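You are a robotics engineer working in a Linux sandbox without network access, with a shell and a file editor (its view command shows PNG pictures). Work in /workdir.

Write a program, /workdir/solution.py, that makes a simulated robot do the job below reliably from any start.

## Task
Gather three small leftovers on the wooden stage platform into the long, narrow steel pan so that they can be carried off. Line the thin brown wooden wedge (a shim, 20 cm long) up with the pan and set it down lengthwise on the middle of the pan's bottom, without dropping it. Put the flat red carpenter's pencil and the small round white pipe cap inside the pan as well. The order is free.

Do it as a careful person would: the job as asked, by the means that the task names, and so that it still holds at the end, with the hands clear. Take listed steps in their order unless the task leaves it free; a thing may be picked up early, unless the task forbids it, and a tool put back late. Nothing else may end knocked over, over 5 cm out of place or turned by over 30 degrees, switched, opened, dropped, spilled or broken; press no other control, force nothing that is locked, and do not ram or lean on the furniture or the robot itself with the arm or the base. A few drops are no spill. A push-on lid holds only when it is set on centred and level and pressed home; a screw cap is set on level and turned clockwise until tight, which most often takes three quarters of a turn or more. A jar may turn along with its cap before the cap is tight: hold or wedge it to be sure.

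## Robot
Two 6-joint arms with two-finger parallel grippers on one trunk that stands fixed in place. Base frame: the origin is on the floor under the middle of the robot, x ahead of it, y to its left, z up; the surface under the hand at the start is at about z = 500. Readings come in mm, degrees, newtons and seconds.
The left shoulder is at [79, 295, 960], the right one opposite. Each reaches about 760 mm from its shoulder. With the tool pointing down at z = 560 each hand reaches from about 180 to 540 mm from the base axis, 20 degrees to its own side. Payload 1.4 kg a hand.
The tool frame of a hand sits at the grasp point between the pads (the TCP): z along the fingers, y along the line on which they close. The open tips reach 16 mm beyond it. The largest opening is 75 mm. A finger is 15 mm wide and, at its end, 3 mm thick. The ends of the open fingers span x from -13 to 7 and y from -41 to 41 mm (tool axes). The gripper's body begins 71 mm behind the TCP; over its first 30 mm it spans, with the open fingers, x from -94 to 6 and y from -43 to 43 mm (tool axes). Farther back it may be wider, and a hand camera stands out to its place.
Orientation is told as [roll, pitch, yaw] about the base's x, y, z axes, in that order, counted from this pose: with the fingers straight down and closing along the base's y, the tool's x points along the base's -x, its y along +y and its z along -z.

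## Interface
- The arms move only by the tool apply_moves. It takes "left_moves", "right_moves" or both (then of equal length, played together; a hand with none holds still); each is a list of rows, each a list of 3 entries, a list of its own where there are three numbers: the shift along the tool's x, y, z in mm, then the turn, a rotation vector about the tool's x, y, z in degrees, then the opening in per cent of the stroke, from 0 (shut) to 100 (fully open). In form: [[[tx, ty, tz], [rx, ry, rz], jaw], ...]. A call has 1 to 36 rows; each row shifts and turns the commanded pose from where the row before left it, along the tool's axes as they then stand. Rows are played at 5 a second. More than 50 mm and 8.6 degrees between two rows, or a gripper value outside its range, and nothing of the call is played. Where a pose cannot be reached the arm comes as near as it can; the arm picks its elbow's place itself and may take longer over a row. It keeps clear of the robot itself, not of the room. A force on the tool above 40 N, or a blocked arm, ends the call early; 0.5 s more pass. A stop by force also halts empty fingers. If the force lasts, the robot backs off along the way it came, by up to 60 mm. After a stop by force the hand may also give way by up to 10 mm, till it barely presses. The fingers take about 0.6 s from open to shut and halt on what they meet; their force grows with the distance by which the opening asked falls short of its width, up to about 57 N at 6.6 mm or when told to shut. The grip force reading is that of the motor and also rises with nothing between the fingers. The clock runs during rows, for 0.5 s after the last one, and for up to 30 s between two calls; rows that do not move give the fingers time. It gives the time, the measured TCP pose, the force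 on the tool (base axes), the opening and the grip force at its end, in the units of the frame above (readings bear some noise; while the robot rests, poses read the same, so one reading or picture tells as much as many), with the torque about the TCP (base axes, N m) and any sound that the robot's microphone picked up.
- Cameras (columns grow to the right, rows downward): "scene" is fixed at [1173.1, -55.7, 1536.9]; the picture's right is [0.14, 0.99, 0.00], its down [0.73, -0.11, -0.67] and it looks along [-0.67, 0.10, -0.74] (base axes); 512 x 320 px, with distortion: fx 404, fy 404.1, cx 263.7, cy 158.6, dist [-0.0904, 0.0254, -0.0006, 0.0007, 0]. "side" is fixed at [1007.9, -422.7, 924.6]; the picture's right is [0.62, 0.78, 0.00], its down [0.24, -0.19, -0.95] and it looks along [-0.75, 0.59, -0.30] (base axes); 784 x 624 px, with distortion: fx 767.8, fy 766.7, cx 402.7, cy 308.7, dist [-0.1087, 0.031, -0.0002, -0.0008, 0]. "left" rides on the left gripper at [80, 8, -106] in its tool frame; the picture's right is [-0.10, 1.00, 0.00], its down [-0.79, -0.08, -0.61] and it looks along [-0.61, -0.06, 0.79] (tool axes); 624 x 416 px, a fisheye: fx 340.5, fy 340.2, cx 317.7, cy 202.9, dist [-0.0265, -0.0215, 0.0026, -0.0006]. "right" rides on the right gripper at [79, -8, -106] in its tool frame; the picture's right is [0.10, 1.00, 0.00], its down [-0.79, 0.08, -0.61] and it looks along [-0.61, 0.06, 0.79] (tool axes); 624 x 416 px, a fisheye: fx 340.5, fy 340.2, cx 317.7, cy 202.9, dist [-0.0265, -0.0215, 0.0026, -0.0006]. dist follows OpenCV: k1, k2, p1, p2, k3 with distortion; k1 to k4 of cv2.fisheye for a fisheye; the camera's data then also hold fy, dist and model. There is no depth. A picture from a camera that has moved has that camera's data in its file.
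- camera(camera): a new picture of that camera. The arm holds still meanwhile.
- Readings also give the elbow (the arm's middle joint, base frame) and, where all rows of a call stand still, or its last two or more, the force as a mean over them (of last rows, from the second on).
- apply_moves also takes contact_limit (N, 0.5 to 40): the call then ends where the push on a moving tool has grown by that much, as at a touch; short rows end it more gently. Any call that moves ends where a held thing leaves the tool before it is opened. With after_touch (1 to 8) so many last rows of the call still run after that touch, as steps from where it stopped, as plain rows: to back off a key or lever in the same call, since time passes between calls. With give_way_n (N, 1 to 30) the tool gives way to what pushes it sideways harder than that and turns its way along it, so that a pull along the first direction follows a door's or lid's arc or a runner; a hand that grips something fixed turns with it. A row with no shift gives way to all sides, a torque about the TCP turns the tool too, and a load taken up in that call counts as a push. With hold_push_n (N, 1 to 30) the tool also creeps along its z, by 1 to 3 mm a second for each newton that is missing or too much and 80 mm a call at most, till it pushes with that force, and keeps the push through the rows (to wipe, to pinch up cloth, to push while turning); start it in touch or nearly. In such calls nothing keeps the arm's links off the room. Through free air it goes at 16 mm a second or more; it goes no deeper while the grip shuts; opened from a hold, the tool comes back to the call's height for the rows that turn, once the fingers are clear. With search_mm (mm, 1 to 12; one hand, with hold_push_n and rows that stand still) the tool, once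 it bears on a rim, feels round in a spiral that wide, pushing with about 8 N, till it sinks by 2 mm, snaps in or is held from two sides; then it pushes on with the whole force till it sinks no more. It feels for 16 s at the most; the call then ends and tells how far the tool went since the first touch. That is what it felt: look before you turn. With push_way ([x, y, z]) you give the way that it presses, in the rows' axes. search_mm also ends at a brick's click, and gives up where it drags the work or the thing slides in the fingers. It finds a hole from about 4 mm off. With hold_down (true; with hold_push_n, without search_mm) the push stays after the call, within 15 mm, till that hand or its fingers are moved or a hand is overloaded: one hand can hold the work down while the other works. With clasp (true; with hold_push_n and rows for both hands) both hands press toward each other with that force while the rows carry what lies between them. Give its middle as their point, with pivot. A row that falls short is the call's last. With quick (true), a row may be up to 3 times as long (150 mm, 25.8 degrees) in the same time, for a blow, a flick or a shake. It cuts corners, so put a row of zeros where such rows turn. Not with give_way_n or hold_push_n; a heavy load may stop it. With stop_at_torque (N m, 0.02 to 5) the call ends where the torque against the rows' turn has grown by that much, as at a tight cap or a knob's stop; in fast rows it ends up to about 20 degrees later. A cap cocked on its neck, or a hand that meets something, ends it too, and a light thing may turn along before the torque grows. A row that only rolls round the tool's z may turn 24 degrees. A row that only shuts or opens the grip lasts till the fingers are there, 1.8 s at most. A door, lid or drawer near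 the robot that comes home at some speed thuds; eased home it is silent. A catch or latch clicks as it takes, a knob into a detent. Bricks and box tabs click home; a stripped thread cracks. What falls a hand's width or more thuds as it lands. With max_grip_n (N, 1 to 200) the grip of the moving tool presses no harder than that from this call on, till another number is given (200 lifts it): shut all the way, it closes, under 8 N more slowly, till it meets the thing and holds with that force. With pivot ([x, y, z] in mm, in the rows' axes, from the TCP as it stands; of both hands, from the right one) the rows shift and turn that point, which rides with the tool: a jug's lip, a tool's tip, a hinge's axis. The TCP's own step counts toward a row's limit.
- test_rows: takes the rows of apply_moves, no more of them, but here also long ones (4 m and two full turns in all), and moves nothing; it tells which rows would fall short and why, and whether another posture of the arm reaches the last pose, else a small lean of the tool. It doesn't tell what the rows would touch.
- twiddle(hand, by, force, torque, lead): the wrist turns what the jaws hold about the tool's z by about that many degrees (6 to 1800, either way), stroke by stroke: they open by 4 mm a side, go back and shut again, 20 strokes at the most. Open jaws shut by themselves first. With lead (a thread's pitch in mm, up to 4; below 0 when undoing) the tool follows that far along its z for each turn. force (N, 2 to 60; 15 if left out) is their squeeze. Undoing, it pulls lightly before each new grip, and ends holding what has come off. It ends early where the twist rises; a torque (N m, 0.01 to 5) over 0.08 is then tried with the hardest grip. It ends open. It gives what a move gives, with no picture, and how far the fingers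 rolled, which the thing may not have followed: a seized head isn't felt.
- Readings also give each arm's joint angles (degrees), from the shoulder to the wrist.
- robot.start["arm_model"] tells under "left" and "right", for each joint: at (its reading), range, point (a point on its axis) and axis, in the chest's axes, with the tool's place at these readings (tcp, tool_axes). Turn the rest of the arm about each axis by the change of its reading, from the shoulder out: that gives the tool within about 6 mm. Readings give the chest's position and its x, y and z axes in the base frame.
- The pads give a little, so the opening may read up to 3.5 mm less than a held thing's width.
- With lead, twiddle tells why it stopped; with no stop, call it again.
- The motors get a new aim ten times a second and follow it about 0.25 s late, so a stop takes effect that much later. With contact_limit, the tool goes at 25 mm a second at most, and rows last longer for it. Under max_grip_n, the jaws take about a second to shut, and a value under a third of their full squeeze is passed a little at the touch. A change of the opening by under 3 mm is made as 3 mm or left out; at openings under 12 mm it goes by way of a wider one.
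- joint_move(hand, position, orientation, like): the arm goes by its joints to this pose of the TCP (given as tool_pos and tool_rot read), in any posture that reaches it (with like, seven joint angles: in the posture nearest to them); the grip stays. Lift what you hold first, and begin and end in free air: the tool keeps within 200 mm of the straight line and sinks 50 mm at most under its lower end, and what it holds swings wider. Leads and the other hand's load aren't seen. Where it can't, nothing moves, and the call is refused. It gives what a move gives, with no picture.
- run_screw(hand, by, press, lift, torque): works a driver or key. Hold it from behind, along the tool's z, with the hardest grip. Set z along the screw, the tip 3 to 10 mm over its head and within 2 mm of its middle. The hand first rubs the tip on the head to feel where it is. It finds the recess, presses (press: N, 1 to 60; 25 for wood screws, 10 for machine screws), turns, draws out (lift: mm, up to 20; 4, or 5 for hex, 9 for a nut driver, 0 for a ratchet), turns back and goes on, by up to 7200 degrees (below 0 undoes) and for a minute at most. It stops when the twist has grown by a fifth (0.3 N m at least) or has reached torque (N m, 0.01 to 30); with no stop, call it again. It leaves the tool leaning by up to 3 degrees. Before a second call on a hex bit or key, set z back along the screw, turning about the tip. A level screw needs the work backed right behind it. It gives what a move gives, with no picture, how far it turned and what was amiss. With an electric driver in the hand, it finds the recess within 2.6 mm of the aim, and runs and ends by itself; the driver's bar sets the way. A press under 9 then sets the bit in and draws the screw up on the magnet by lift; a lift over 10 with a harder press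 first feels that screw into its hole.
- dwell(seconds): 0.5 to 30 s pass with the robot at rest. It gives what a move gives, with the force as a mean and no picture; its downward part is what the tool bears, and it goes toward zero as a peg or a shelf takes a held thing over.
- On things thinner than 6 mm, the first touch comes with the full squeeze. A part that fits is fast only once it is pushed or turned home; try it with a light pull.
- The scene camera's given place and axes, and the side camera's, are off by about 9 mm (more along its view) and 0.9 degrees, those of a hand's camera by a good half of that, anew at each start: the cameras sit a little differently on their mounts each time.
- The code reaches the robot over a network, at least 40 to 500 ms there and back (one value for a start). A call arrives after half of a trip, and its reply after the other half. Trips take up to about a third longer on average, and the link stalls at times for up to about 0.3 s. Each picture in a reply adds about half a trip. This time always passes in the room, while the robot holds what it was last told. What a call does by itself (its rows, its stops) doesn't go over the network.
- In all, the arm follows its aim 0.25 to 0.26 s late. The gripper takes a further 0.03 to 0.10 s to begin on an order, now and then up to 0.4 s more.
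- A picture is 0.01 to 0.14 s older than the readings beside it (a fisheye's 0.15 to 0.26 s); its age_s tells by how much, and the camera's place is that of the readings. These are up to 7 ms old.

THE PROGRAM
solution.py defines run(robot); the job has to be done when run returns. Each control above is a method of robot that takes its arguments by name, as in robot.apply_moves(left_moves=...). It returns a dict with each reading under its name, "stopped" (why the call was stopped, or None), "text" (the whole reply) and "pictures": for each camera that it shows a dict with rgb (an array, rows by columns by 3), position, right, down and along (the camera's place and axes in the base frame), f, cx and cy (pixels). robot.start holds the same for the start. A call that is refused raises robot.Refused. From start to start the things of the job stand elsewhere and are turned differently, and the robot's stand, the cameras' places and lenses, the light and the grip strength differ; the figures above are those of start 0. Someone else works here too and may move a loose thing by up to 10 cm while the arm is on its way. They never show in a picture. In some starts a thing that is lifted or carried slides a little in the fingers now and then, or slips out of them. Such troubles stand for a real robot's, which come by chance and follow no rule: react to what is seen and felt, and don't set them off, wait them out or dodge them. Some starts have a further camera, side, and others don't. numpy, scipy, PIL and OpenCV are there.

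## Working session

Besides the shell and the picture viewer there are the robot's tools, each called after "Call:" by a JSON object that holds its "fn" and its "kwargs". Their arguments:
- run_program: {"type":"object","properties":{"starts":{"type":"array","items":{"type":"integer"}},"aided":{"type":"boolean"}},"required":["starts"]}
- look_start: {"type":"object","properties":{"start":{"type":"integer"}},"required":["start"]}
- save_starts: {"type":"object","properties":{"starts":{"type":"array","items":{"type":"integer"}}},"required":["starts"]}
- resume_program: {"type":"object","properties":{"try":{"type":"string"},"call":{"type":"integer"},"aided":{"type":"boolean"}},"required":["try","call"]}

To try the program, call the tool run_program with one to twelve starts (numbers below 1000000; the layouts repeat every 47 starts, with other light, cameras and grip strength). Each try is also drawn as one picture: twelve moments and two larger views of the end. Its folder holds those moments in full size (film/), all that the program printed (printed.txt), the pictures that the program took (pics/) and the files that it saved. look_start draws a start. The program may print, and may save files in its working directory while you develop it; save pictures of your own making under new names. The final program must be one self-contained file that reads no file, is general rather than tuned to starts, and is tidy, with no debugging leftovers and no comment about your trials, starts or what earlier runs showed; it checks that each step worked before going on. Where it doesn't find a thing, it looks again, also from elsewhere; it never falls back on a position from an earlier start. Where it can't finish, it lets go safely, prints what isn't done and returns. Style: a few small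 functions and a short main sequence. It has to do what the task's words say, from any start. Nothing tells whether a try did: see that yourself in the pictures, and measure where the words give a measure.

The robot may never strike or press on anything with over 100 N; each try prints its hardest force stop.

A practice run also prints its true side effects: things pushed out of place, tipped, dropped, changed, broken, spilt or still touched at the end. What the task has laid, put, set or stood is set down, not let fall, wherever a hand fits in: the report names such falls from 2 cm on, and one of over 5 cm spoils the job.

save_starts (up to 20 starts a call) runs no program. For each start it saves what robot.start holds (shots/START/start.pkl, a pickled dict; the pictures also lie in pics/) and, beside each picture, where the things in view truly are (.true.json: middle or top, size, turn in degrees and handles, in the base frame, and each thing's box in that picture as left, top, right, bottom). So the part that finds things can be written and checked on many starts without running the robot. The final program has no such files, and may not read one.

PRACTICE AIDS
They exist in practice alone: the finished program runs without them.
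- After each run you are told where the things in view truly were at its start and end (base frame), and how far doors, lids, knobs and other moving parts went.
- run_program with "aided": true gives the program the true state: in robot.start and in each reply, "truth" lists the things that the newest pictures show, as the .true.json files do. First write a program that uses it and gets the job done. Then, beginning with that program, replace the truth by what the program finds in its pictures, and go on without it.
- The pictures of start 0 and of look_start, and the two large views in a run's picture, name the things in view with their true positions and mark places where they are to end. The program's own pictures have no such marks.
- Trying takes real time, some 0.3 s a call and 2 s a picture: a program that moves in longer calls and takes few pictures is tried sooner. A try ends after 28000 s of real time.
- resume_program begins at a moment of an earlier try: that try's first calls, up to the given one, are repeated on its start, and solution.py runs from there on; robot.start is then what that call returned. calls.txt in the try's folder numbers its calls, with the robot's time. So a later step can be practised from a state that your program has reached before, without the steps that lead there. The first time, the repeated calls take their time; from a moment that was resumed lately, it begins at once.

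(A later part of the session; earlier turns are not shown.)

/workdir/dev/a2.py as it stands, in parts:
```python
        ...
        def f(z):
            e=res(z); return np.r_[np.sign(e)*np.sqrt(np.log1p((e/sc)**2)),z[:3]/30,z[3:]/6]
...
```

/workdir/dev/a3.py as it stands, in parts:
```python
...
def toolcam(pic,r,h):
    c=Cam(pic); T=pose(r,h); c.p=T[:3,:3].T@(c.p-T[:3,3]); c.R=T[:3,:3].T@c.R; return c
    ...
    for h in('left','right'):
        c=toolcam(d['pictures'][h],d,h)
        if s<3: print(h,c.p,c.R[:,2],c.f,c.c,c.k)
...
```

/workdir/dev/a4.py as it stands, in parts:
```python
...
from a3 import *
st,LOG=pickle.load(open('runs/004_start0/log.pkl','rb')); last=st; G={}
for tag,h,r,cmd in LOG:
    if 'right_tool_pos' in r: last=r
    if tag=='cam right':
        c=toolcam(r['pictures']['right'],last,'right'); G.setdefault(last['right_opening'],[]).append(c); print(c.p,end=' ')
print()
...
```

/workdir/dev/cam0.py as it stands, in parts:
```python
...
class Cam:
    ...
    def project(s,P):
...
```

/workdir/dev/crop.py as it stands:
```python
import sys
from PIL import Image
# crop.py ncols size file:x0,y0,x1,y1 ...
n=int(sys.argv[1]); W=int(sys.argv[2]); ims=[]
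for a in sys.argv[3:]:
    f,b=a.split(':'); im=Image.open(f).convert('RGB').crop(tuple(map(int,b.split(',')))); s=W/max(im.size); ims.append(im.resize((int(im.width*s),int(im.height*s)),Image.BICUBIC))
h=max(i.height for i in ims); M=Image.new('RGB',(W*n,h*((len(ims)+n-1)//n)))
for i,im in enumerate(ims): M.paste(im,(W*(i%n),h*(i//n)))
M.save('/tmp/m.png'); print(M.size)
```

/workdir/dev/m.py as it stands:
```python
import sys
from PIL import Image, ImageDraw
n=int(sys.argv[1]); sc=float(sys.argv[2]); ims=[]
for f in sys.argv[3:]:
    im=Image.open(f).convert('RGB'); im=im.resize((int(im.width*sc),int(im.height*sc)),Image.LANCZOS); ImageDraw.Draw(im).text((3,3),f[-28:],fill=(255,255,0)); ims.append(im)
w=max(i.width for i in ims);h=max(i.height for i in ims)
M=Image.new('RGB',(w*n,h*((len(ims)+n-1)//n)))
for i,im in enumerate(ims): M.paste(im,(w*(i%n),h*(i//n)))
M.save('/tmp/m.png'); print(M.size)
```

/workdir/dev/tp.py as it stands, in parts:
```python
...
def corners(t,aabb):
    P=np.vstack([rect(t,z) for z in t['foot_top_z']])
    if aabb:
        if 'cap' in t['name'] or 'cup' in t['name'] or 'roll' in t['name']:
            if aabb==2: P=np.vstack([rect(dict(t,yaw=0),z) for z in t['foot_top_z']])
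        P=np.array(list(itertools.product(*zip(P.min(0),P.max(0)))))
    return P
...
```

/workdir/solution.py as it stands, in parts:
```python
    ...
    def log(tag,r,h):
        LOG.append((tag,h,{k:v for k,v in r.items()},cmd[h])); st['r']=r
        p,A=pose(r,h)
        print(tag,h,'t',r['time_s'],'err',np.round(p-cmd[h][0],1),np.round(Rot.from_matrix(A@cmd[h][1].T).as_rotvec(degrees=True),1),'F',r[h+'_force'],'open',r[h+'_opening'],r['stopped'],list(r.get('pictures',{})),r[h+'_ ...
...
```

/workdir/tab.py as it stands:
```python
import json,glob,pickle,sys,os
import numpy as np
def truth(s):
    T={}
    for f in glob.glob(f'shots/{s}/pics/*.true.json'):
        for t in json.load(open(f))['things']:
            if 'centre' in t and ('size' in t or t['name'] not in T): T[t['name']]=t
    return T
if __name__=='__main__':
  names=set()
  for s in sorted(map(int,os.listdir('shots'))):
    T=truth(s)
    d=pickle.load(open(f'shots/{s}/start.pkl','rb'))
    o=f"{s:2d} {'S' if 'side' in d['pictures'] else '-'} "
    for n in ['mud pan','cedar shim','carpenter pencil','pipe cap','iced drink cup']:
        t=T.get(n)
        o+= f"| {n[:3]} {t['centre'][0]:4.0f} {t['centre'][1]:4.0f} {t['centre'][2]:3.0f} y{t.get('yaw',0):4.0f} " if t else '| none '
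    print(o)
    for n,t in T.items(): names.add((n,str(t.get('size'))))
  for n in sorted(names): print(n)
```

View /tmp/m.png

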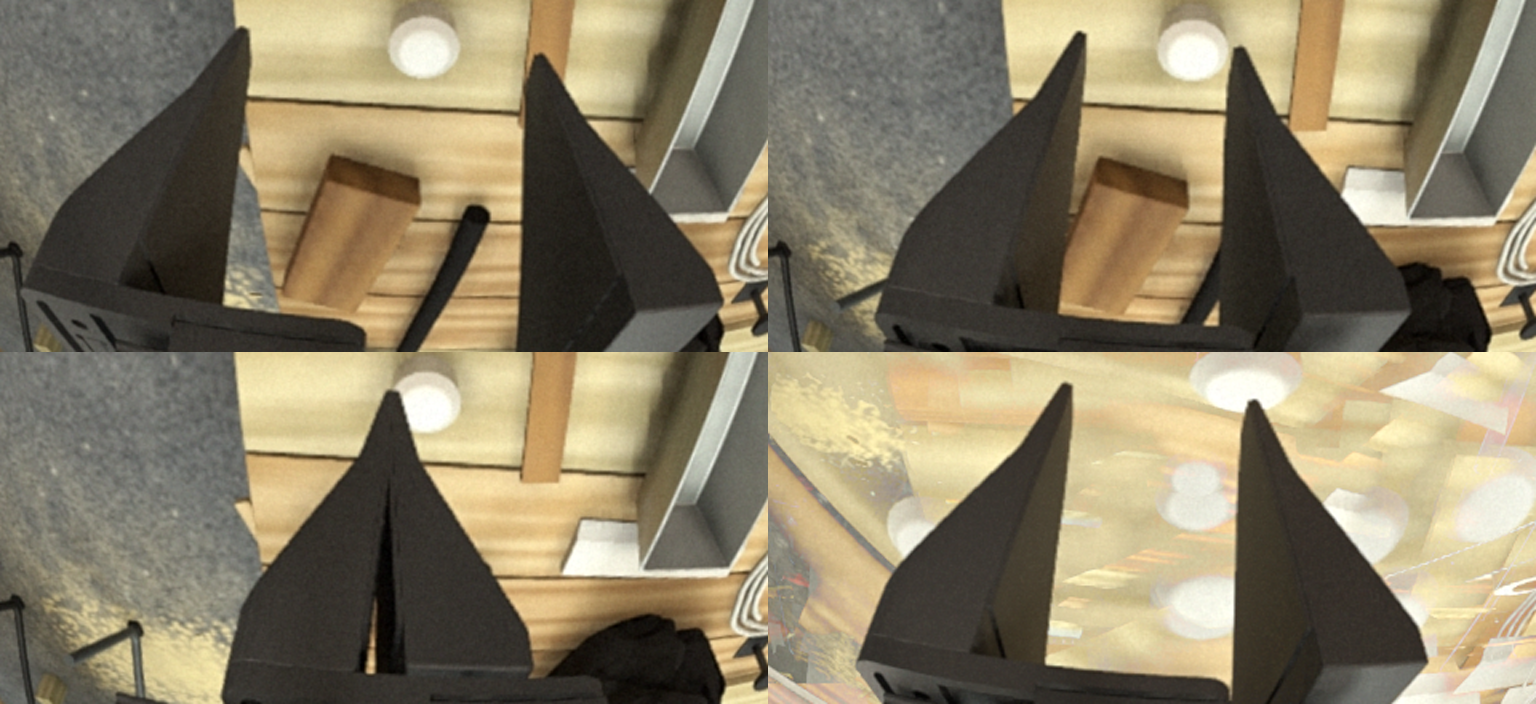

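```bash
cd /workdir; cat > dev/a5.py <<'E'
import sys; sys.path[:0]=['dev','.']
from a3 import *
st,LOG=pickle.load(open('runs/004_start0/log.pkl','rb')); last=st; G={}
for tag,h,r,cmd in LOG:
    if 'right_tool_pos' in r: last=r
    if tag=='cam right': G.setdefault(last['right_opening'],[]).append(r['pictures']['right'])
c=toolcam(st['pictures']['right'],st,'right'); c.p=np.array([80.2,-8.1,-106.1])
s=np.arange(-1,1,.0005)
def prof(op,al):
    im=np.max([p['rgb'] for p in G[op]],0).astype(np.float32).sum(-1)/3
    P=c.p+np.c_[-np.sin(al)+0*s,s,np.cos(al)+0*s]; uv=c.project(P).astype(np.float32)
    return cv2.remap(im,uv[None,:,0],uv[None,:,1],cv2.INTER_LINEAR)[0]
def edge(g,guess,sign,w=.03):
    d=ni.gaussian_filter1d(g,5,order=1)*sign; m=abs(s-guess)<w; i=np.argmax(np.where(m,d,-1e9)); return s[i]
for a in [31.5,32,32.5,33,33.5,34,35,36,38,40,42,44,46,48,50,52,54,56]:
    al=np.radians(a); g=prof(45.3,al); dark=ni.binary_opening(g<85,np.ones(8)); L,n=ni.label(dark); segs=[(s[x[0].start],s[x[0].stop-1]) for x in ni.find_objects(L) if -.8<s[x[0].start] and s[x[0].stop-1]<.9]
    if len(segs)!=2: print(a,segs); continue
    e=[edge(g,segs[0][0],-1),edge(g,segs[0][1],1),edge(g,segs[1][0],-1),edge(g,segs[1][1],1)]
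    out=[]
    for name,(i,j),rho0 in(('outer',(0,3),np.interp(a,[33,56],[136,88])),('inner',(1,2),np.interp(a,[33,56],[136,150]))):
        ops=[45.3];W=[e[j]-e[i]]
        for op in(75.,38.1)+((0.,) if name=='outer' else ()):
            g2=prof(op,al); sh=(op-45.3)/2/rho0
            ops.append(op); W.append(edge(g2,e[j]+sh,1 if j==3 else -1,.02)-edge(g2,e[i]-sh,-1 if i==0 else 1,.02))
        k,b=np.polyfit(ops,W,1); rho=1/k; t=b*rho/2
        out.append(f'{name} rho {rho:6.1f} t {t:5.1f} x {c.p[0]-rho*np.sin(al):6.1f} z {c.p[2]+rho*np.cos(al):6.1f} ymid {c.p[1]+rho*(e[i]+e[j])/2:5.1f} res {np.round((np.array(W)-k*np.array(ops)-b)*rho,1)} W45 {W[0]:.4f}')
    print(a,' | '.join(out))
E
python3 dev/a5.py
```

```text
31.5 outer rho  134.7 t   2.1 x    9.8 z    8.8 ymid  -6.5 res [ 0.4 -0.6  0.6 -0.5] W45 0.3700 | inner rho  140.1 t   0.1 x    7.0 z   13.3 ymid  -6.3 res [ 0.1 -0.  -0.1] W45 0.3260
32 outer rho  132.6 t   2.5 x    9.9 z    6.4 ymid  -6.5 res [ 0.3 -0.4  0.5 -0.3] W45 0.3810 | inner rho  140.9 t   0.2 x    5.5 z   13.4 ymid  -6.3 res [ 0.1 -0.  -0.1] W45 0.3250
32.5 outer rho  129.7 t   2.7 x   10.5 z    3.3 ymid  -6.5 res [ 0.2 -0.3  0.4 -0.3] W45 0.3930 | inner rho  141.4 t   0.1 x    4.2 z   13.2 ymid  -6.4 res [ 0. -0. -0.] W45 0.3215
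33 outer rho  128.4 t   3.1 x   10.3 z    1.6 ymid  -6.5 res [ 0.3 -0.4  0.4 -0.3] W45 0.4035 | inner rho  141.9 t   0.0 x    2.9 z   12.9 ymid  -6.4 res [ 0.1 -0.  -0.1] W45 0.3205
33.5 outer rho  126.6 t   3.5 x   10.3 z   -0.5 ymid  -6.5 res [ 0.2 -0.3  0.4 -0.3] W45 0.4135 | inner rho  149.2 t   1.0 x   -2.2 z   18.4 ymid  -6.4 res [ 0.1 -0.  -0.1] W45 0.3170
34 outer rho  124.4 t   3.7 x   10.6 z   -3.0 ymid  -6.5 res [ 0.2 -0.3  0.3 -0.2] W45 0.4255 | inner rho  148.9 t   0.8 x   -3.1 z   17.4 ymid  -6.4 res [ 0.2 -0.  -0.1] W45 0.3160
35 outer rho  122.6 t   4.5 x    9.9 z   -5.7 ymid  -6.4 res [ 0.4 -0.5  0.5 -0.4] W45 0.4465 | inner rho  149.6 t   0.7 x   -5.6 z   16.4 ymid  -6.5 res [ 0.1 -0.  -0.1] W45 0.3130
36 outer rho  119.5 t   5.1 x   10.0 z   -9.4 ymid  -6.4 res [ 0.3 -0.4  0.5 -0.3] W45 0.4675 | inner rho  146.7 t   0.3 x   -6.0 z   12.6 ymid  -6.4 res [ 0.1 -0.  -0.1] W45 0.3135
38 outer rho  114.3 t   6.5 x    9.8 z  -16.0 ymid  -6.3 res [ 0.2 -0.3  0.3 -0.2] W45 0.5120 | inner rho  142.2 t  -0.2 x   -7.3 z    5.9 ymid  -6.6 res [-0.1  0.   0.1] W45 0.3145
40 outer rho  110.7 t   9.2 x    9.0 z  -21.3 ymid  -6.4 res [ 0.2 -0.3  0.3 -0.2] W45 0.5765 | inner rho  142.0 t  -0.2 x  -11.1 z    2.7 ymid  -6.5 res [ 0. -0. -0.] W45 0.3170
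42 outer rho  112.1 t  13.8 x    5.2 z  -22.8 ymid  -6.2 res [-0.6  0.8 -1.   0.7] W45 0.6440 | inner rho  148.1 t   0.9 x  -18.9 z    3.9 ymid  -6.5 res [ 0.3 -0.1 -0.3] W45 0.3200
44 outer rho  109.6 t  16.6 x    4.1 z  -27.3 ymid  -6.3 res [-0.7  0.9 -1.   0.7] W45 0.7105 | inner rho  154.9 t   2.1 x  -27.4 z    5.4 ymid  -6.5 res [ 0.2 -0.  -0.2] W45 0.3205
46 outer rho   99.4 t  16.1 x    8.7 z  -37.0 ymid  -6.4 res [-0.5 -0.4  1.4 -0.5] W45 0.7755 | inner rho  143.2 t   0.6 x  -22.8 z   -6.7 ymid  -6.6 res [-0.1  0.   0.1] W45 0.3250
48 outer rho   97.5 t  18.4 x    7.7 z  -40.9 ymid  -6.3 res [-0.1  0.1 -0.   0.1] W45 0.8415 | inner rho  141.8 t   0.6 x  -25.2 z  -11.2 ymid  -6.6 res [-0.1  0.   0. ] W45 0.3280
50 outer rho   93.3 t  19.6 x    8.7 z  -46.1 ymid  -6.3 res [ 0.3 -0.2  0.1 -0.1] W45 0.9085 | inner rho  142.6 t   1.0 x  -29.0 z  -14.5 ymid  -6.7 res [-0.1  0.   0.1] W45 0.3310
52 outer rho   89.9 t  20.8 x    9.3 z  -50.7 ymid  -6.3 res [ 0.2 -0.3  0.4 -0.3] W45 0.9680 | inner rho  135.3 t  -0.6 x  -26.4 z  -22.8 ymid  -6.8 res [ 1.1 -0.2 -0.9] W45 0.3335
54 outer rho   87.7 t  22.1 x    9.2 z  -54.5 ymid  -6.1 res [ 0.3 -0.4  0.4 -0.3] W45 1.0240 | inner rho  135.6 t  -0.5 x  -29.5 z  -26.4 ymid  -6.7 res [ 1.2 -0.2 -1. ] W45 0.3355
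56 outer rho   86.6 t  23.7 x    8.4 z  -57.7 ymid  -5.5 res [-0.1 -0.8  1.8 -0.8] W45 1.0685 | inner rho  149.6 t   3.3 x  -43.8 z  -22.4 ymid  -6.7 res [-1.4  0.3  1.1] W45 0.3370
```

```bash
cd /workdir
cat > dev/core.py <<'E'
import cv2
import numpy as np
from scipy import ndimage
from scipy.spatial.transform import Rotation

TABLE = 500.0
PLANK, SEAM = 143.0, 3.0
UP = np.array([0.0, 0.0, 1.0])
BRIGHT, WARM, RED, BLUE = np.array([[.33, .33, .33], [1, 0, -1], [1, -1, 0], [0, 0, 1]])

def frame(place=(0, 0, 0), turn=(0, 0, 0)):
    pose = np.eye(4)
    pose[:3, :3] = Rotation.from_rotvec(turn, degrees=True).as_matrix()
    pose[:3, 3] = place
    return pose

def carry(pose, points):
    return np.asarray(points, float) @ pose[:3, :3].T + pose[:3, 3]

def unit(v):
    return v / (np.linalg.norm(v, axis=-1, keepdims=True) + 1e-12)

inv = np.linalg.inv

class View:
    def __init__(self, picture):
        u, _, v = np.linalg.svd(np.array([picture[k] for k in ("right", "down", "along")], float).T)
        self.pose = frame(picture["position"])
        self.pose[:3, :3] = u @ v
        self.f = np.array([picture["f"], picture.get("fy", picture["f"])])
        self.centre = np.array([picture["cx"], picture["cy"]])
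        self.dist = np.r_[picture.get("dist", []), np.zeros(5)]
        self.fisheye = picture.get("model") == "fisheye"
        self.rgb = picture["rgb"]
        self.log = np.log(self.rgb.astype(np.float32) + 12)

    def pixels(self, local):
        x, y, z = np.moveaxis(local, -1, 0)
        k = self.dist
        angle = np.arctan2(np.hypot(x, y), z)
        if self.fisheye:
            gain = angle * np.polyval([k[3], k[2], k[1], k[0], 1], angle ** 2) / (np.hypot(x, y) + 1e-9)
            u, v = x * gain, y * gain
        else:
            x, y = x / np.maximum(z, 1e-6), y / np.maximum(z, 1e-6)
            r2 = x * x + y * y
            gain = np.polyval([k[4], k[1], k[0], 1], r2)
            u = x * gain + 2 * k[2] * x * y + k[3] * (r2 + 2 * x * x)
            v = y * gain + 2 * k[3] * x * y + k[2] * (r2 + 2 * y * y)
        return np.where(angle[..., None] < 1.0, np.stack([u, v], -1) * self.f + self.centre, -99)

    def colours(self, local):
        uv = self.pixels(local).astype(np.float32)
        flat = uv.reshape(len(uv), -1, 2)
        out = cv2.remap(self.log, flat, None, cv2.INTER_LINEAR, borderValue=[np.nan] * 3)
        return out.reshape(uv.shape[:-1] + (3,))

    def hide(self, local):
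        hull = cv2.convexHull(np.float32(local[:, :2] / local[:, 2:]))[:, 0]
        rim = np.concatenate([np.linspace(a, b, 12) for a, b in zip(hull, np.roll(hull, -1, 0))])
        uv = self.pixels(np.c_[rim, np.ones(len(rim))])

def stroke(a, b, inside, tint, step=8.0):
    """Samples along a straight edge: rows of point, direction, a point on the inner side, tint."""
    a, b = np.asarray(a, float), np.asarray(b, float)
    n = max(1, round(np.linalg.norm(b - a) / step))
    points = a + np.outer((np.arange(n) + .5) / n, b - a)
    return np.stack(np.broadcast_arrays(points, (b - a) / n, np.asarray(inside, float), np.asarray(tint, float)), 1)

def moved(pose, edges):
    out = edges.copy()
    out[:, [0, 2]] = carry(pose, edges[:, [0, 2]])
    out[:, 1] = edges[:, 1] @ pose[:3, :3].T
    return out

def profiles(view, edges, reach):
    point, along, inside, tint = np.moveaxis(edges, 1, 0)
    normal = unit(np.cross(point, along))
    normal *= -np.sign(np.sum(normal * inside, 1))[:, None]
    pixel = np.linalg.norm(point, axis=1) / view.f[0]
    across = np.arange(-reach, reach + .1, .5)
    grid = (point[:, None, None] + (normal * pixel[:, None])[:, None, None] * across[:, None, None]
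            + along[:, None, None] * np.array([-.33, 0, .33])[:, None])
    value = np.einsum("nsac,nc->ns", view.colours(grid), tint) / 3
    drop = -5 * ndimage.gaussian_filter1d(value, 1.6, axis=1, order=1, truncate=2.5)
    return normal, across, np.nan_to_num(drop)

def fit(view, model, state, cov, reaches=(12, 4), floor=.05, info=None):
    """model(state) gives edge samples in the camera's frame."""
    prior, weight0 = state.copy(), inv(cov)
    for reach in reaches:
        edges = model(state)
        normal, across, drop = profiles(view, edges, reach + 2)
        def offsets(s):
            return np.sum(normal * unit(model(s)[:, 0]), 1) * view.f[0]
        jac = np.stack([offsets(state + d) * 100 for d in np.eye(len(state)) / 100], 1)
        drop = np.clip(drop, 0, None); drop = drop / (drop + 2 * floor)
        step = np.zeros(len(state)); rows = np.arange(len(edges))
        for window in np.geomspace(reach, max(reach / 6, .7), 7):
            gap = across - (jac @ step)[:, None]
            best = np.argmax(drop * np.exp(-.5 * (gap / (window + 1.5)) ** 2), 1).clip(1, len(across) - 2)
            a, b, c = (drop[rows, best + k] for k in (-1, 0, 1))
            target = across[best] + .25 * np.clip((a - c) / np.minimum(a - 2 * b + c, -1e-6), -1, 1)
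            for _ in range(2):
                weight = b ** 2 / (1 + ((target - jac @ step) / window) ** 2) ** 2 / (2 * window) ** 2
                hess = weight0 + jac.T @ (jac * weight[:, None])
                step = np.linalg.solve(hess, jac.T @ (weight * target) + weight0 @ (prior - state))
        state = state + step
    if info is not None:
        info.update(edges=edges, normal=normal, target=target, res=target - jac @ step, b=b, weight=weight * (2 * window) ** 2)
    return state, inv(hess)

def silhouette(corners, eye, tint, step=8.0):
    shadow = (corners[:, :2] - eye[:2]) / (eye[2] - corners[:, 2:])
    ring = corners[cv2.convexHull(np.float32(shadow), returnPoints=False)[:, 0]]
    return np.concatenate([stroke(a, b, corners.mean(0), tint, step) for a, b in zip(ring, np.roll(ring, -1, 0))])

def oblong(x0, x1, width, z0, z1=None):
    z1 = z0 if z1 is None else z1
    return np.array([[x0, -width / 2, z0], [x1, -width / 2, z1], [x1, width / 2, z1], [x0, width / 2, z0]])

def circle(radius, z, n=24):
    a = np.arange(n) * 2 * np.pi / n
    return np.c_[radius * np.cos(a), radius * np.sin(a), np.full(n, z)]

def sides(ring):
    return zip(ring, np.roll(ring, -1, 0))

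def table_edges(x0, y0, plank=PLANK, seam=SEAM):
    out = [stroke((x0, y0, TABLE), (x0, y0 + 900, TABLE), (x0 + 50, y0, TABLE), WARM, 15),
           stroke((x0, y0, TABLE), (x0 + 700, y0, TABLE), (x0, y0 + 50, TABLE), WARM, 15)]
    for k in range(1, 6):
        for side in (-1, 1):
            x = x0 + k * plank - seam / 2 + side * seam / 2
            out.append(stroke((x, y0, TABLE), (x, y0 + 900, TABLE), (x + side * 50, y0, TABLE), BRIGHT, 15))
    return np.concatenate(out)

FINGER_BACK = np.array([[5, .3, 15.7], [7, 2.1, 11.5], [7, 3.7, 0], [7, 6.5, -13], [7, 16, -34], [6.5, 22, -52]])
FINGER_FRONT = np.array([[5, .3, 15.7], [-8, 0, 15], [-14, 0, 5], [-26, .7, -8], [-40, 1.5, -24]])

def finger_edges(opening):
    out = []
    for side in (-1, 1):
        def on_finger(p):
            return (p + [0, opening / 2, 0]) * [1, side, 1]
        for line in (FINGER_BACK, FINGER_FRONT):
            out += [stroke(on_finger(a), on_finger(b), on_finger(np.array([3, 2, -12])), -BRIGHT, 3)
                    for a, b in zip(line, line[1:])]
    return np.concatenate(out)

def shim_edges(eye):
    return silhouette(np.r_[oblong(-100, 100, 34, 0), oblong(-100, 100, 34, 1.5, 9)], eye, -BLUE)
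def pencil_edges(eye):
    return silhouette(np.r_[oblong(-84, 64, 14, 0), oblong(-84, 64, 14, 7.5)], eye, RED, 6)
def cap_edges(eye):
    top = silhouette(np.r_[circle(26, 29), circle(17, 36)], eye, BLUE)
    body = silhouette(np.r_[circle(26, 0), circle(26, 29)], eye, -WARM)
    return np.r_[top, body[body[:, 0, 2] < 28]]
def pan_edges(eye):
    rim, foot = oblong(-154, 154, 103, 78), oblong(-137, 137, 69, 0)
    return np.concatenate([stroke(a, b, c, -BRIGHT, 10) for (a, b), c in zip(sides(rim), foot)])
EDGES = {'cedar shim': shim_edges, 'carpenter pencil': pencil_edges, 'pipe cap': cap_edges, 'mud pan': pan_edges}
E
cat > dev/b1.py <<'E'
import sys; sys.path[:0]=['dev','.']
from core import *
import pickle
from a2 import pose,fk
np.set_printoptions(precision=2,suppress=True,linewidth=200)
def draw(v,info,im=None):
    im=v.rgb.copy() if im is None else im
    e=info['edges'][:,0]; px=np.linalg.norm(e,axis=1)[:,None]/v.f[0]
    for u,w in zip(v.pixels(e+info['normal']*px*(info['target']-info['res'])[:,None]),info['weight']):
        if u[0]>0: im[min(int(u[1]+.5),im.shape[0]-1),min(int(u[0]+.5),im.shape[1]-1)]=(0,255,0) if w>.1 else (255,0,255)
    return im
if __name__=='__main__':
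  Z=[];tips=[];ims=[]
  for s in range(52):
    d=pickle.load(open(f'shots/{s}/start.pkl','rb'))
    for h in('left','right'):
        v=View(d['pictures'][h]); M=inv(pose(d,h))@v.pose; E=finger_edges(75.); info={}
        z,C=fit(v,lambda z:moved(inv(frame(z[:3])@M@frame(turn=z[3:])),E),np.zeros(6),np.diag([4,4,4,.4,.4,.4])**2,(30,12,4),floor=.15,info=info)
        Z.append(np.r_[z,np.mean(info['weight']>.1),np.median(abs(info['res']))])
        if s<3: ims.append(cv2.resize(draw(v,info)[130:330,80:560],None,fx=1.5,fy=1.5,interpolation=0))
  Z=np.array(Z); print(Z[:6]); print('mean',Z.mean(0),'sd',Z.std(0)); print(np.sqrt(np.diag(C))); print(Z[np.argsort(Z[:,6])[:6]])
  cv2.imwrite('/tmp/m.png',np.vstack([np.hstack(ims[i:i+2]) for i in(0,2)])[...,::-1])
E
python3 dev/b1.py
```

```text
[[-3.23  1.   -1.73 -0.14  0.03 -0.08  0.83  0.33]
 [-1.93  6.52  2.73 -0.07  0.16 -0.17  0.72  0.47]
 [-4.56 -2.42  2.55 -0.06 -0.01  0.14  0.79  0.38]
 [-0.07  3.01  3.35  0.08  0.   -0.12  0.33  1.33]
 [ 3.88  0.49 -6.65 -0.04 -0.02 -0.07  0.72  0.38]
 [-2.33  3.98  0.62 -0.13  0.09  0.    0.78  0.35]]
mean [-0.02  0.14  0.02 -0.05 -0.   -0.02  0.7   0.49] sd [3.29 3.17 3.27 0.07 0.09 0.09 0.16 0.3 ]
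[0.56 0.93 0.82 0.34 0.36 0.25]
[[-1.43 -1.88  2.11 -0.   -0.01  0.05  0.2   1.42]
 [-2.86  1.02  0.03 -0.07 -0.01 -0.06  0.21  1.78]
 [-1.37  0.47  1.18 -0.02  0.04  0.04  0.22  2.13]
 [-0.09  1.22 -0.37  0.    0.03 -0.05  0.23  1.06]
 [ 0.88 -3.76 -0.22  0.01 -0.09  0.03  0.24  1.29]
 [-0.07  3.01  3.35  0.08  0.   -0.12  0.33  1.33]]
```

View /tmp/m.png

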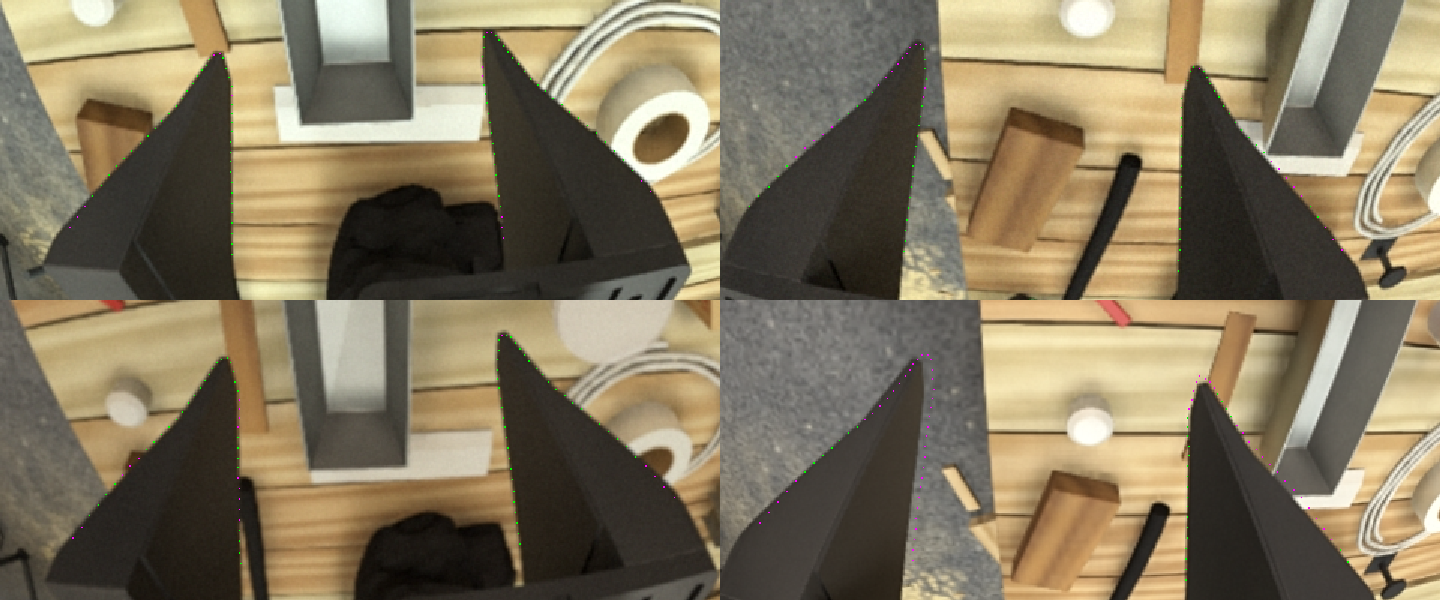

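```bash
cd /workdir; python3 - <<'E'
s=open('dev/core.py').read()
a=s.index('    def hide(self'); b=s.index('def stroke')
s=s[:a]+'''    def hide(self, local):
        rim = np.concatenate([np.linspace(a, b, 8) for a, b in sides(local)])
        mask = cv2.fillPoly(np.zeros(self.rgb.shape[:2], np.uint8), [np.int32(self.pixels(rim, 1.5))], 1)
        self.log[cv2.dilate(mask, np.ones((5, 5))) > 0] = np.nan

    def hide_hand(self, mount, opening):
        finger = np.r_[FINGER_BACK, [[7, 25, -60], [7, 25, -85], [-70, 0, -85], [-70, 1.5, -60]], FINGER_FRONT[::-1]] + [0, opening / 2, 0]
        body = np.array([[7, -62, -57], [7, 62, -57], [7, 62, -110], [7, -62, -110]])
        for part in (finger, finger * [1, -1, 1], body):
            self.hide(carry(inv(mount), part))

'''+s[b:]
s=s.replace("def pixels(self, local):","def pixels(self, local, field=1.0):").replace("angle[..., None] < 1.0","angle[..., None] < field")
open('dev/core.py','w').write(s)
E
cat > dev/b2.py <<'E'
import sys; sys.path[:0]=['dev','.']
from b1 import *
from tab import truth
def placed(t): return frame([*t['centre'][:2],500],[0,0,t['yaw']])
if __name__=='__main__':
  st,LOG=pickle.load(open('runs/004_start0/log.pkl','rb')); m=st['arm_model']['right']; last=st; ims=[]; T=truth(0)
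  v=View(st['pictures']['right']); M0=inv(pose(st,'right'))@v.pose; M=None
  for tag,h,r,cmd in LOG:
    if 'right_tool_pos' in r: last=r
    if tag!='cam right': continue
    v=View(r['pictures']['right']); op=last['right_opening']; E=finger_edges(op)
    zm,C=fit(v,lambda z:moved(inv(frame(z[:3])@M0),E),np.zeros(3),np.eye(3)*16,(30,12,4),floor=.15)
    if M is None: M=frame([-3,1.6,2.7])@M0
    v.hide_hand(M,op); Tr=v.pose@inv(M0); q=np.array(last['right_joint angles'])
    def tool(z): return fk(m,q+np.insert(z[:6],2,0))@inv(fk(m,q))@Tr
    O=np.concatenate([moved(placed(T[n]),f(carry(inv(placed(T[n])),v.pose[:3,3]))) for n,f in EDGES.items()]); info={}
    z,C=fit(v,lambda z:moved(inv(tool(z)@M),np.r_[table_edges(z[6],z[7],z[8]),O]),np.r_[np.zeros(6),300,-200,143],np.diag([2.]*6+[3,3,1])**2,(25,12,5,3),info=info)
    D=tool(z); print(q[[0,1,3,4,5,6]],'m',zm,'dq',z[:6],'tab',z[6:],'dp',(D-Tr)[:3,3],'dr',Rotation.from_matrix(D[:3,:3]@Tr[:3,:3].T).as_rotvec(degrees=True),(info['weight']>.1).sum())
    im=draw(v,info); im[np.isnan(v.log[...,0])]//=2; ims.append(im)
  cv2.imwrite('/tmp/m.png',np.vstack([np.hstack([ims[i] for i in g]) for g in((0,5,6),(7,13,16))])[...,::-1])
E
time python3 dev/b2.py
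```

```text
[29.9 46.  90.7 42.5 89.5 29.6] m [-1.93  7.04  2.54] dq [-0.94  0.48 -0.99  2.23 -0.81  0.35] tab [ 301.54 -199.98  143.77] dp [-1.61 -5.2   1.78] dr [-0.15  1.91 -1.29] 370
[30.  46.2 90.7 42.6 89.8 29.7] m [-2.01  6.9   2.44] dq [-0.88  0.44 -0.92  2.13 -0.79  0.42] tab [ 301.48 -200.    143.75] dp [-1.68 -4.74  1.8 ] dr [-0.13  1.82 -1.3 ] 382
[30.  46.2 90.7 42.6 89.7 29.9] m [0.29 6.42 1.17] dq [-0.89  0.55 -1.17  2.34 -0.79  0.38] tab [ 301.42 -200.02  143.79] dp [-1.29 -4.66  2.02] dr [-0.16  1.88 -1.27] 388
[ 33.6  40.  104.2  36.6  89.7  33.3] m [-2.28  6.98  2.66] dq [-0.91  0.71 -1.2   2.41 -0.68  0.43] tab [ 301.88 -199.99  143.53] dp [-1.18 -4.53  1.35] dr [-0.49  1.97 -1.37] 293
[30.1 60.5 90.6 29.  89.7 30. ] m [-2.03  7.02  2.54] dq [-0.61  0.28 -1.14  2.75 -0.68  0.62] tab [ 301.72 -199.99  143.67] dp [-2.67 -3.47  3.1 ] dr [-0.36  1.99 -1.25] 265
[30.2 74.7 83.4 21.9 89.7 30.1] m [-1.85  7.04  2.35] dq [-0.67 -0.08 -0.48  2.32 -0.22  0.62] tab [ 300.65 -200.09  143.32] dp [-2.61 -5.42  3.18] dr [-0.7   1.64 -1.3 ] 138
[ 35.7  75.7  82.2  22.   90.  -23.6] m [-1.84  7.03  2.37] dq [-2.02 -0.21  0.15  2.17 -1.28 -0.61] tab [ 302.16 -200.    143.27] dp [ -1.86 -13.48   2.46] dr [-0.14  2.46 -1.43] 141
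[26.9 71.9 96.  12.9 90.  86.3] m [-1.83  6.98  2.48] dq [-0.9   1.38 -1.92  1.4   0.16 -0.02] tab [ 301.09 -199.99  143.5 ] dp [ 3.8  -5.18 -5.02] dr [-0.52  0.7  -0.88] 127
[29.6 74.9 82.9 21.9 89.9 30.2] m [-1.83  7.04  2.44] dq [-0.88 -0.26 -0.33  2.27 -0.07  0.74] tab [ 301.24 -200.02  143.19] dp [-1.47 -6.78  3.9 ] dr [-0.77  1.5  -1.62] 144
[29.6 75.3 82.1 22.3 89.9 30.1] m [-1.79  7.04  2.34] dq [-0.93 -0.26 -0.37  2.35 -0.13  0.6 ] tab [ 301.16 -199.99  143.19] dp [-1.36 -7.06  4.09] dr [-0.73  1.56 -1.53] 144
[29.5 75.5 81.5 22.8 89.9 29.9] m [-1.77  7.04  2.35] dq [-0.82 -0.24 -0.37  2.27 -0.15  0.67] tab [ 301.36 -200.08  143.11] dp [-1.7  -6.32  3.9 ] dr [-0.69  1.53 -1.49] 145
[29.6 75.7 80.8 23.2 89.9 30. ] m [-1.83  7.04  2.35] dq [-0.95 -0.15 -0.32  1.96 -0.14  0.7 ] tab [ 301.73 -200.11  142.88] dp [-0.87 -6.87  3.01] dr [-0.61  1.37 -1.65] 141
[30.  75.7 80.6 23.3 89.9 30. ] m [-1.8   7.04  2.33] dq [-1.03 -0.16 -0.44  2.3  -0.24  0.43] tab [ 301.11 -200.03  143.05] dp [-1.05 -7.54  3.61] dr [-0.63  1.6  -1.47] 146
[ 24.5  62.2 111.  -22.3  92.5   4. ] m [-2.14  6.87  2.58] dq [-1.38  0.76 -0.88  2.47 -2.   -0.24] tab [ 300.74 -199.98  143.38] dp [-5.07 -7.05 -5.93] dr [ 0.56  2.82 -0.23] 250
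[ 18.8  70.7  89.8 -21.3  89.4  -0.8] m [-2.75  6.82  2.56] dq [-0.78 -0.03  0.38  1.68 -1.17  0.04] tab [ 300.8  -200.18  143.2 ] dp [-7.23 -6.4  -4.94] dr [ 0.24  2.22 -0.06] 176
[19.8 77.6 76.1 25.9 90.1 19.2] m [-2.07  7.01  2.38] dq [-0.94  0.38 -1.18  2.22 -0.88  0.49] tab [ 301.57 -200.07  143.54] dp [-1.09 -4.28  1.91] dr [ 0.36  1.63 -1.44] 206
[19.8 85.5 69.9 24.9 90.2 19.4] m [-1.93  7.04  2.37] dq [-0.86 -0.13 -0.65  2.37 -0.5   0.42] tab [ 301.29 -200.03  143.31] dp [-2.08 -5.19  4.15] dr [-0.07  1.66 -1.29] 125
real	0m3.134s
user	0m2.681s
sys	0m0.301s
```

View /tmp/m.png

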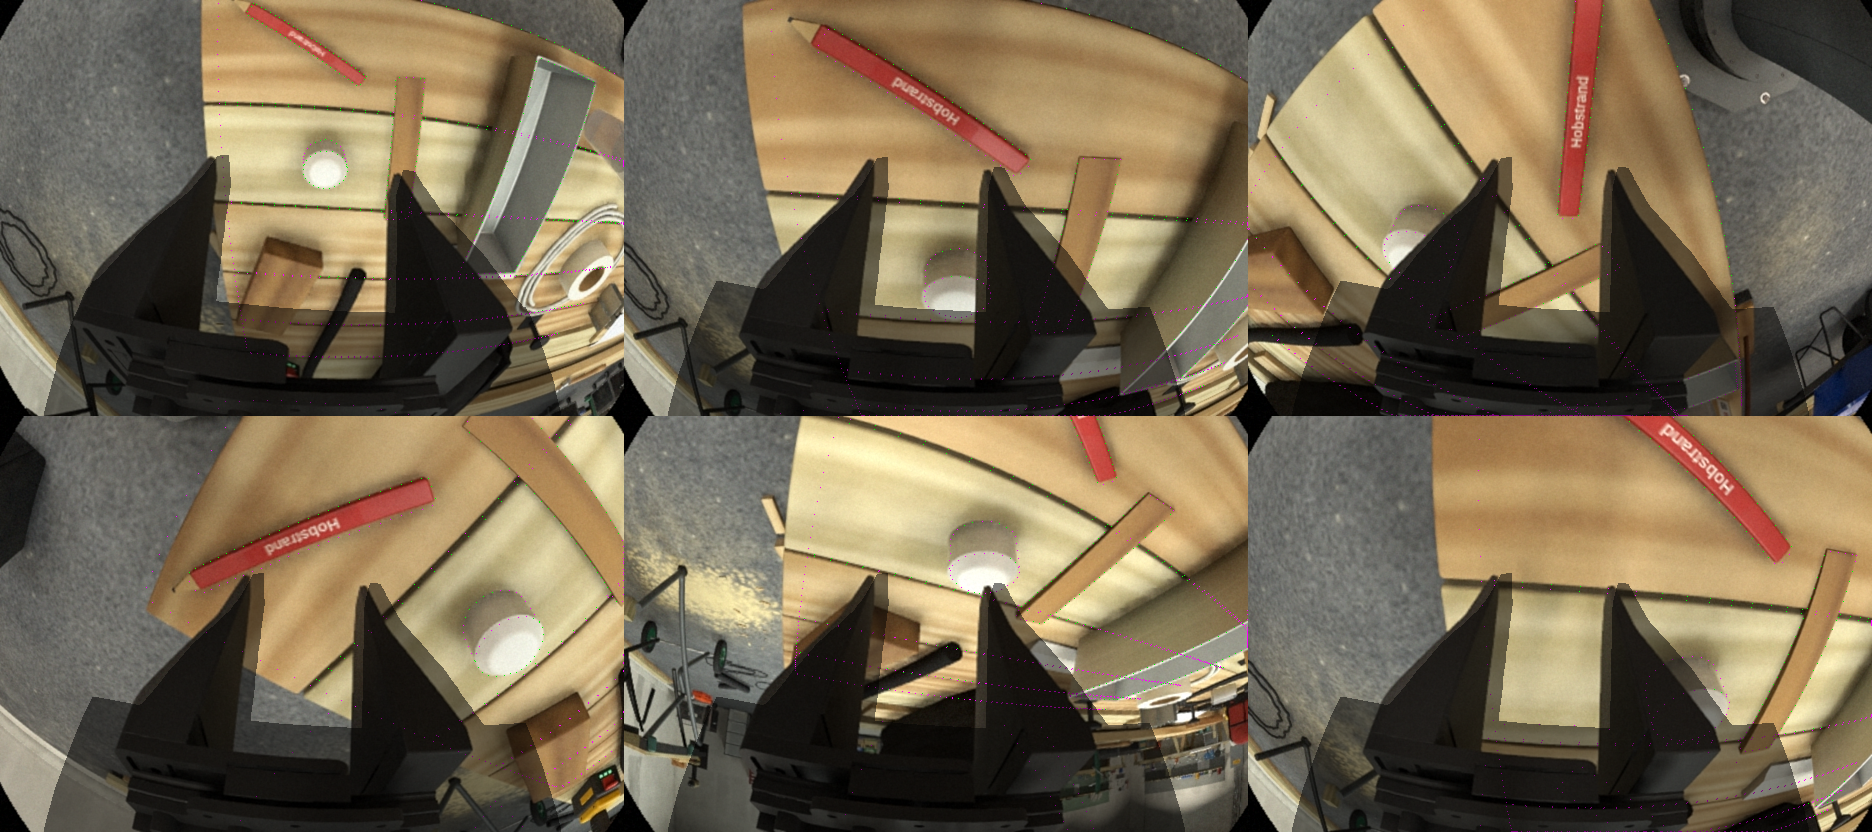

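```bash
cd /workdir; sed -i 's/M=frame(\[-3,1.6,2.7\])@M0/M=frame(zm)@M0/; s/300,-200,143\]/301.5,-218,143.75]/; s/\[3,3,1\]/[1,5,.2]/' dev/b2.py; python3 dev/b2.py | cut -d'm' -f1,2 | sed 's/m \[[^]]*\]//'
```

```text
[29.9 46.  90.7 42.5 89.5 29.6]  dq [-1.68  0.27 -0.48  1.98 -0.83 -0.41] tab [ 301.56 -220.78  143.77] dp [ -0.37 -10.66   1.4 ] dr [-0.13  1.95 -1.28] 417
[30.  46.2 90.7 42.6 89.8 29.7]  dq [-1.63  0.26 -0.5   1.94 -0.83 -0.35] tab [ 301.55 -220.95  143.77] dp [ -0.28 -10.14   1.52] dr [-0.11  1.89 -1.29] 419
[30.  46.2 90.7 42.6 89.7 29.9]  dq [-1.66  0.35 -0.69  2.1  -0.84 -0.42] tab [ 301.49 -221.23  143.77] dp [  0.05 -10.22   1.68] dr [-0.12  1.94 -1.25] 435
[ 33.6  40.  104.2  36.6  89.7  33.3]  dq [-1.63  0.47 -0.78  2.32 -0.62 -0.2 ] tab [ 301.77 -220.83  143.78] dp [-0.04 -9.45  1.53] dr [-0.56  2.02 -1.45] 347
[30.1 60.5 90.6 29.  89.7 30. ]  dq [-1.34  0.06 -0.57  2.44 -0.67 -0.14] tab [ 301.6  -221.25  143.76] dp [-1.62 -8.98  2.97] dr [-0.37  2.02 -1.21] 295
[30.2 74.7 83.4 21.9 89.7 30.1]  dq [-1.42 -0.15 -0.13  2.07 -0.27 -0.01] tab [ 301.38 -222.    143.74] dp [ -1.03 -10.51   2.81] dr [-0.65  1.69 -1.41] 176
[ 35.7  75.7  82.2  22.   90.  -23.6]  dq [-2.35  0.54 -0.92  1.94 -1.05 -1.  ] tab [ 301.44 -220.51  143.76] dp [  3.44 -13.77  -0.52] dr [-0.01  1.88 -1.36] 145
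[26.9 71.9 96.  12.9 90.  86.3]  dq [-1.3   0.77 -1.35  2.52 -0.25 -0.36] tab [ 301.07 -218.21  143.74] dp [-0.2  -8.75 -1.71] dr [-0.63  1.85 -0.95] 144
[29.6 74.9 82.9 21.9 89.9 30.2]  dq [-1.64 -0.08 -0.22  1.88 -0.2   0.08] tab [ 301.39 -221.51  143.74] dp [  0.67 -11.47   2.33] dr [-0.59  1.48 -1.73] 174
[29.6 75.3 82.1 22.3 89.9 30.1]  dq [-1.63  0.01 -0.29  1.75 -0.18  0.07] tab [ 301.46 -220.52  143.75] dp [  1.1  -11.26   1.78] dr [-0.55  1.37 -1.69] 182
[29.5 75.5 81.5 22.8 89.9 29.9]  dq [-1.47  0.21 -0.39  1.45 -0.16  0.17] tab [ 301.52 -219.36  143.75] dp [  1.14 -10.04   0.45] dr [-0.48  1.19 -1.64] 171
[29.6 75.7 80.8 23.2 89.9 30. ]  dq [-1.57  0.28 -0.31  1.14 -0.13  0.16] tab [ 301.44 -218.54  143.75] dp [  1.78 -10.64  -0.39] dr [-0.42  1.04 -1.73] 172
[30.  75.7 80.6 23.3 89.9 30. ]  dq [-1.63  0.11 -0.16  1.26 -0.13  0.09] tab [ 301.51 -219.52  143.75] dp [  1.61 -11.27   0.51] dr [-0.48  1.12 -1.72] 162
[ 24.5  62.2 111.  -22.3  92.5   4. ]  dq [-2.06  0.89 -1.13  2.45 -2.22 -0.85] tab [ 301.09 -222.13  143.74] dp [ -2.   -10.93  -6.11] dr [ 0.54  2.67 -0.27] 289
[ 18.8  70.7  89.8 -21.3  89.4  -0.8]  dq [-1.36  0.73 -0.86  1.84 -1.85 -0.68] tab [ 301.26 -222.22  143.73] dp [-2.09 -8.82 -6.36] dr [0.4  1.91 0.35] 201
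[19.8 77.6 76.1 25.9 90.1 19.2]  dq [-1.55  0.34 -0.98  2.01 -0.76 -0.08] tab [ 301.64 -219.95  143.76] dp [ 0.15 -9.09  1.55] dr [ 0.27  1.54 -1.47] 227
[19.8 85.5 69.9 24.9 90.2 19.4]  dq [-1.35 -0.   -0.54  1.91 -0.4   0.32] tab [ 301.51 -220.81  143.76] dp [-0.64 -8.59  2.68] dr [-0.08  1.42 -1.68] 157
```

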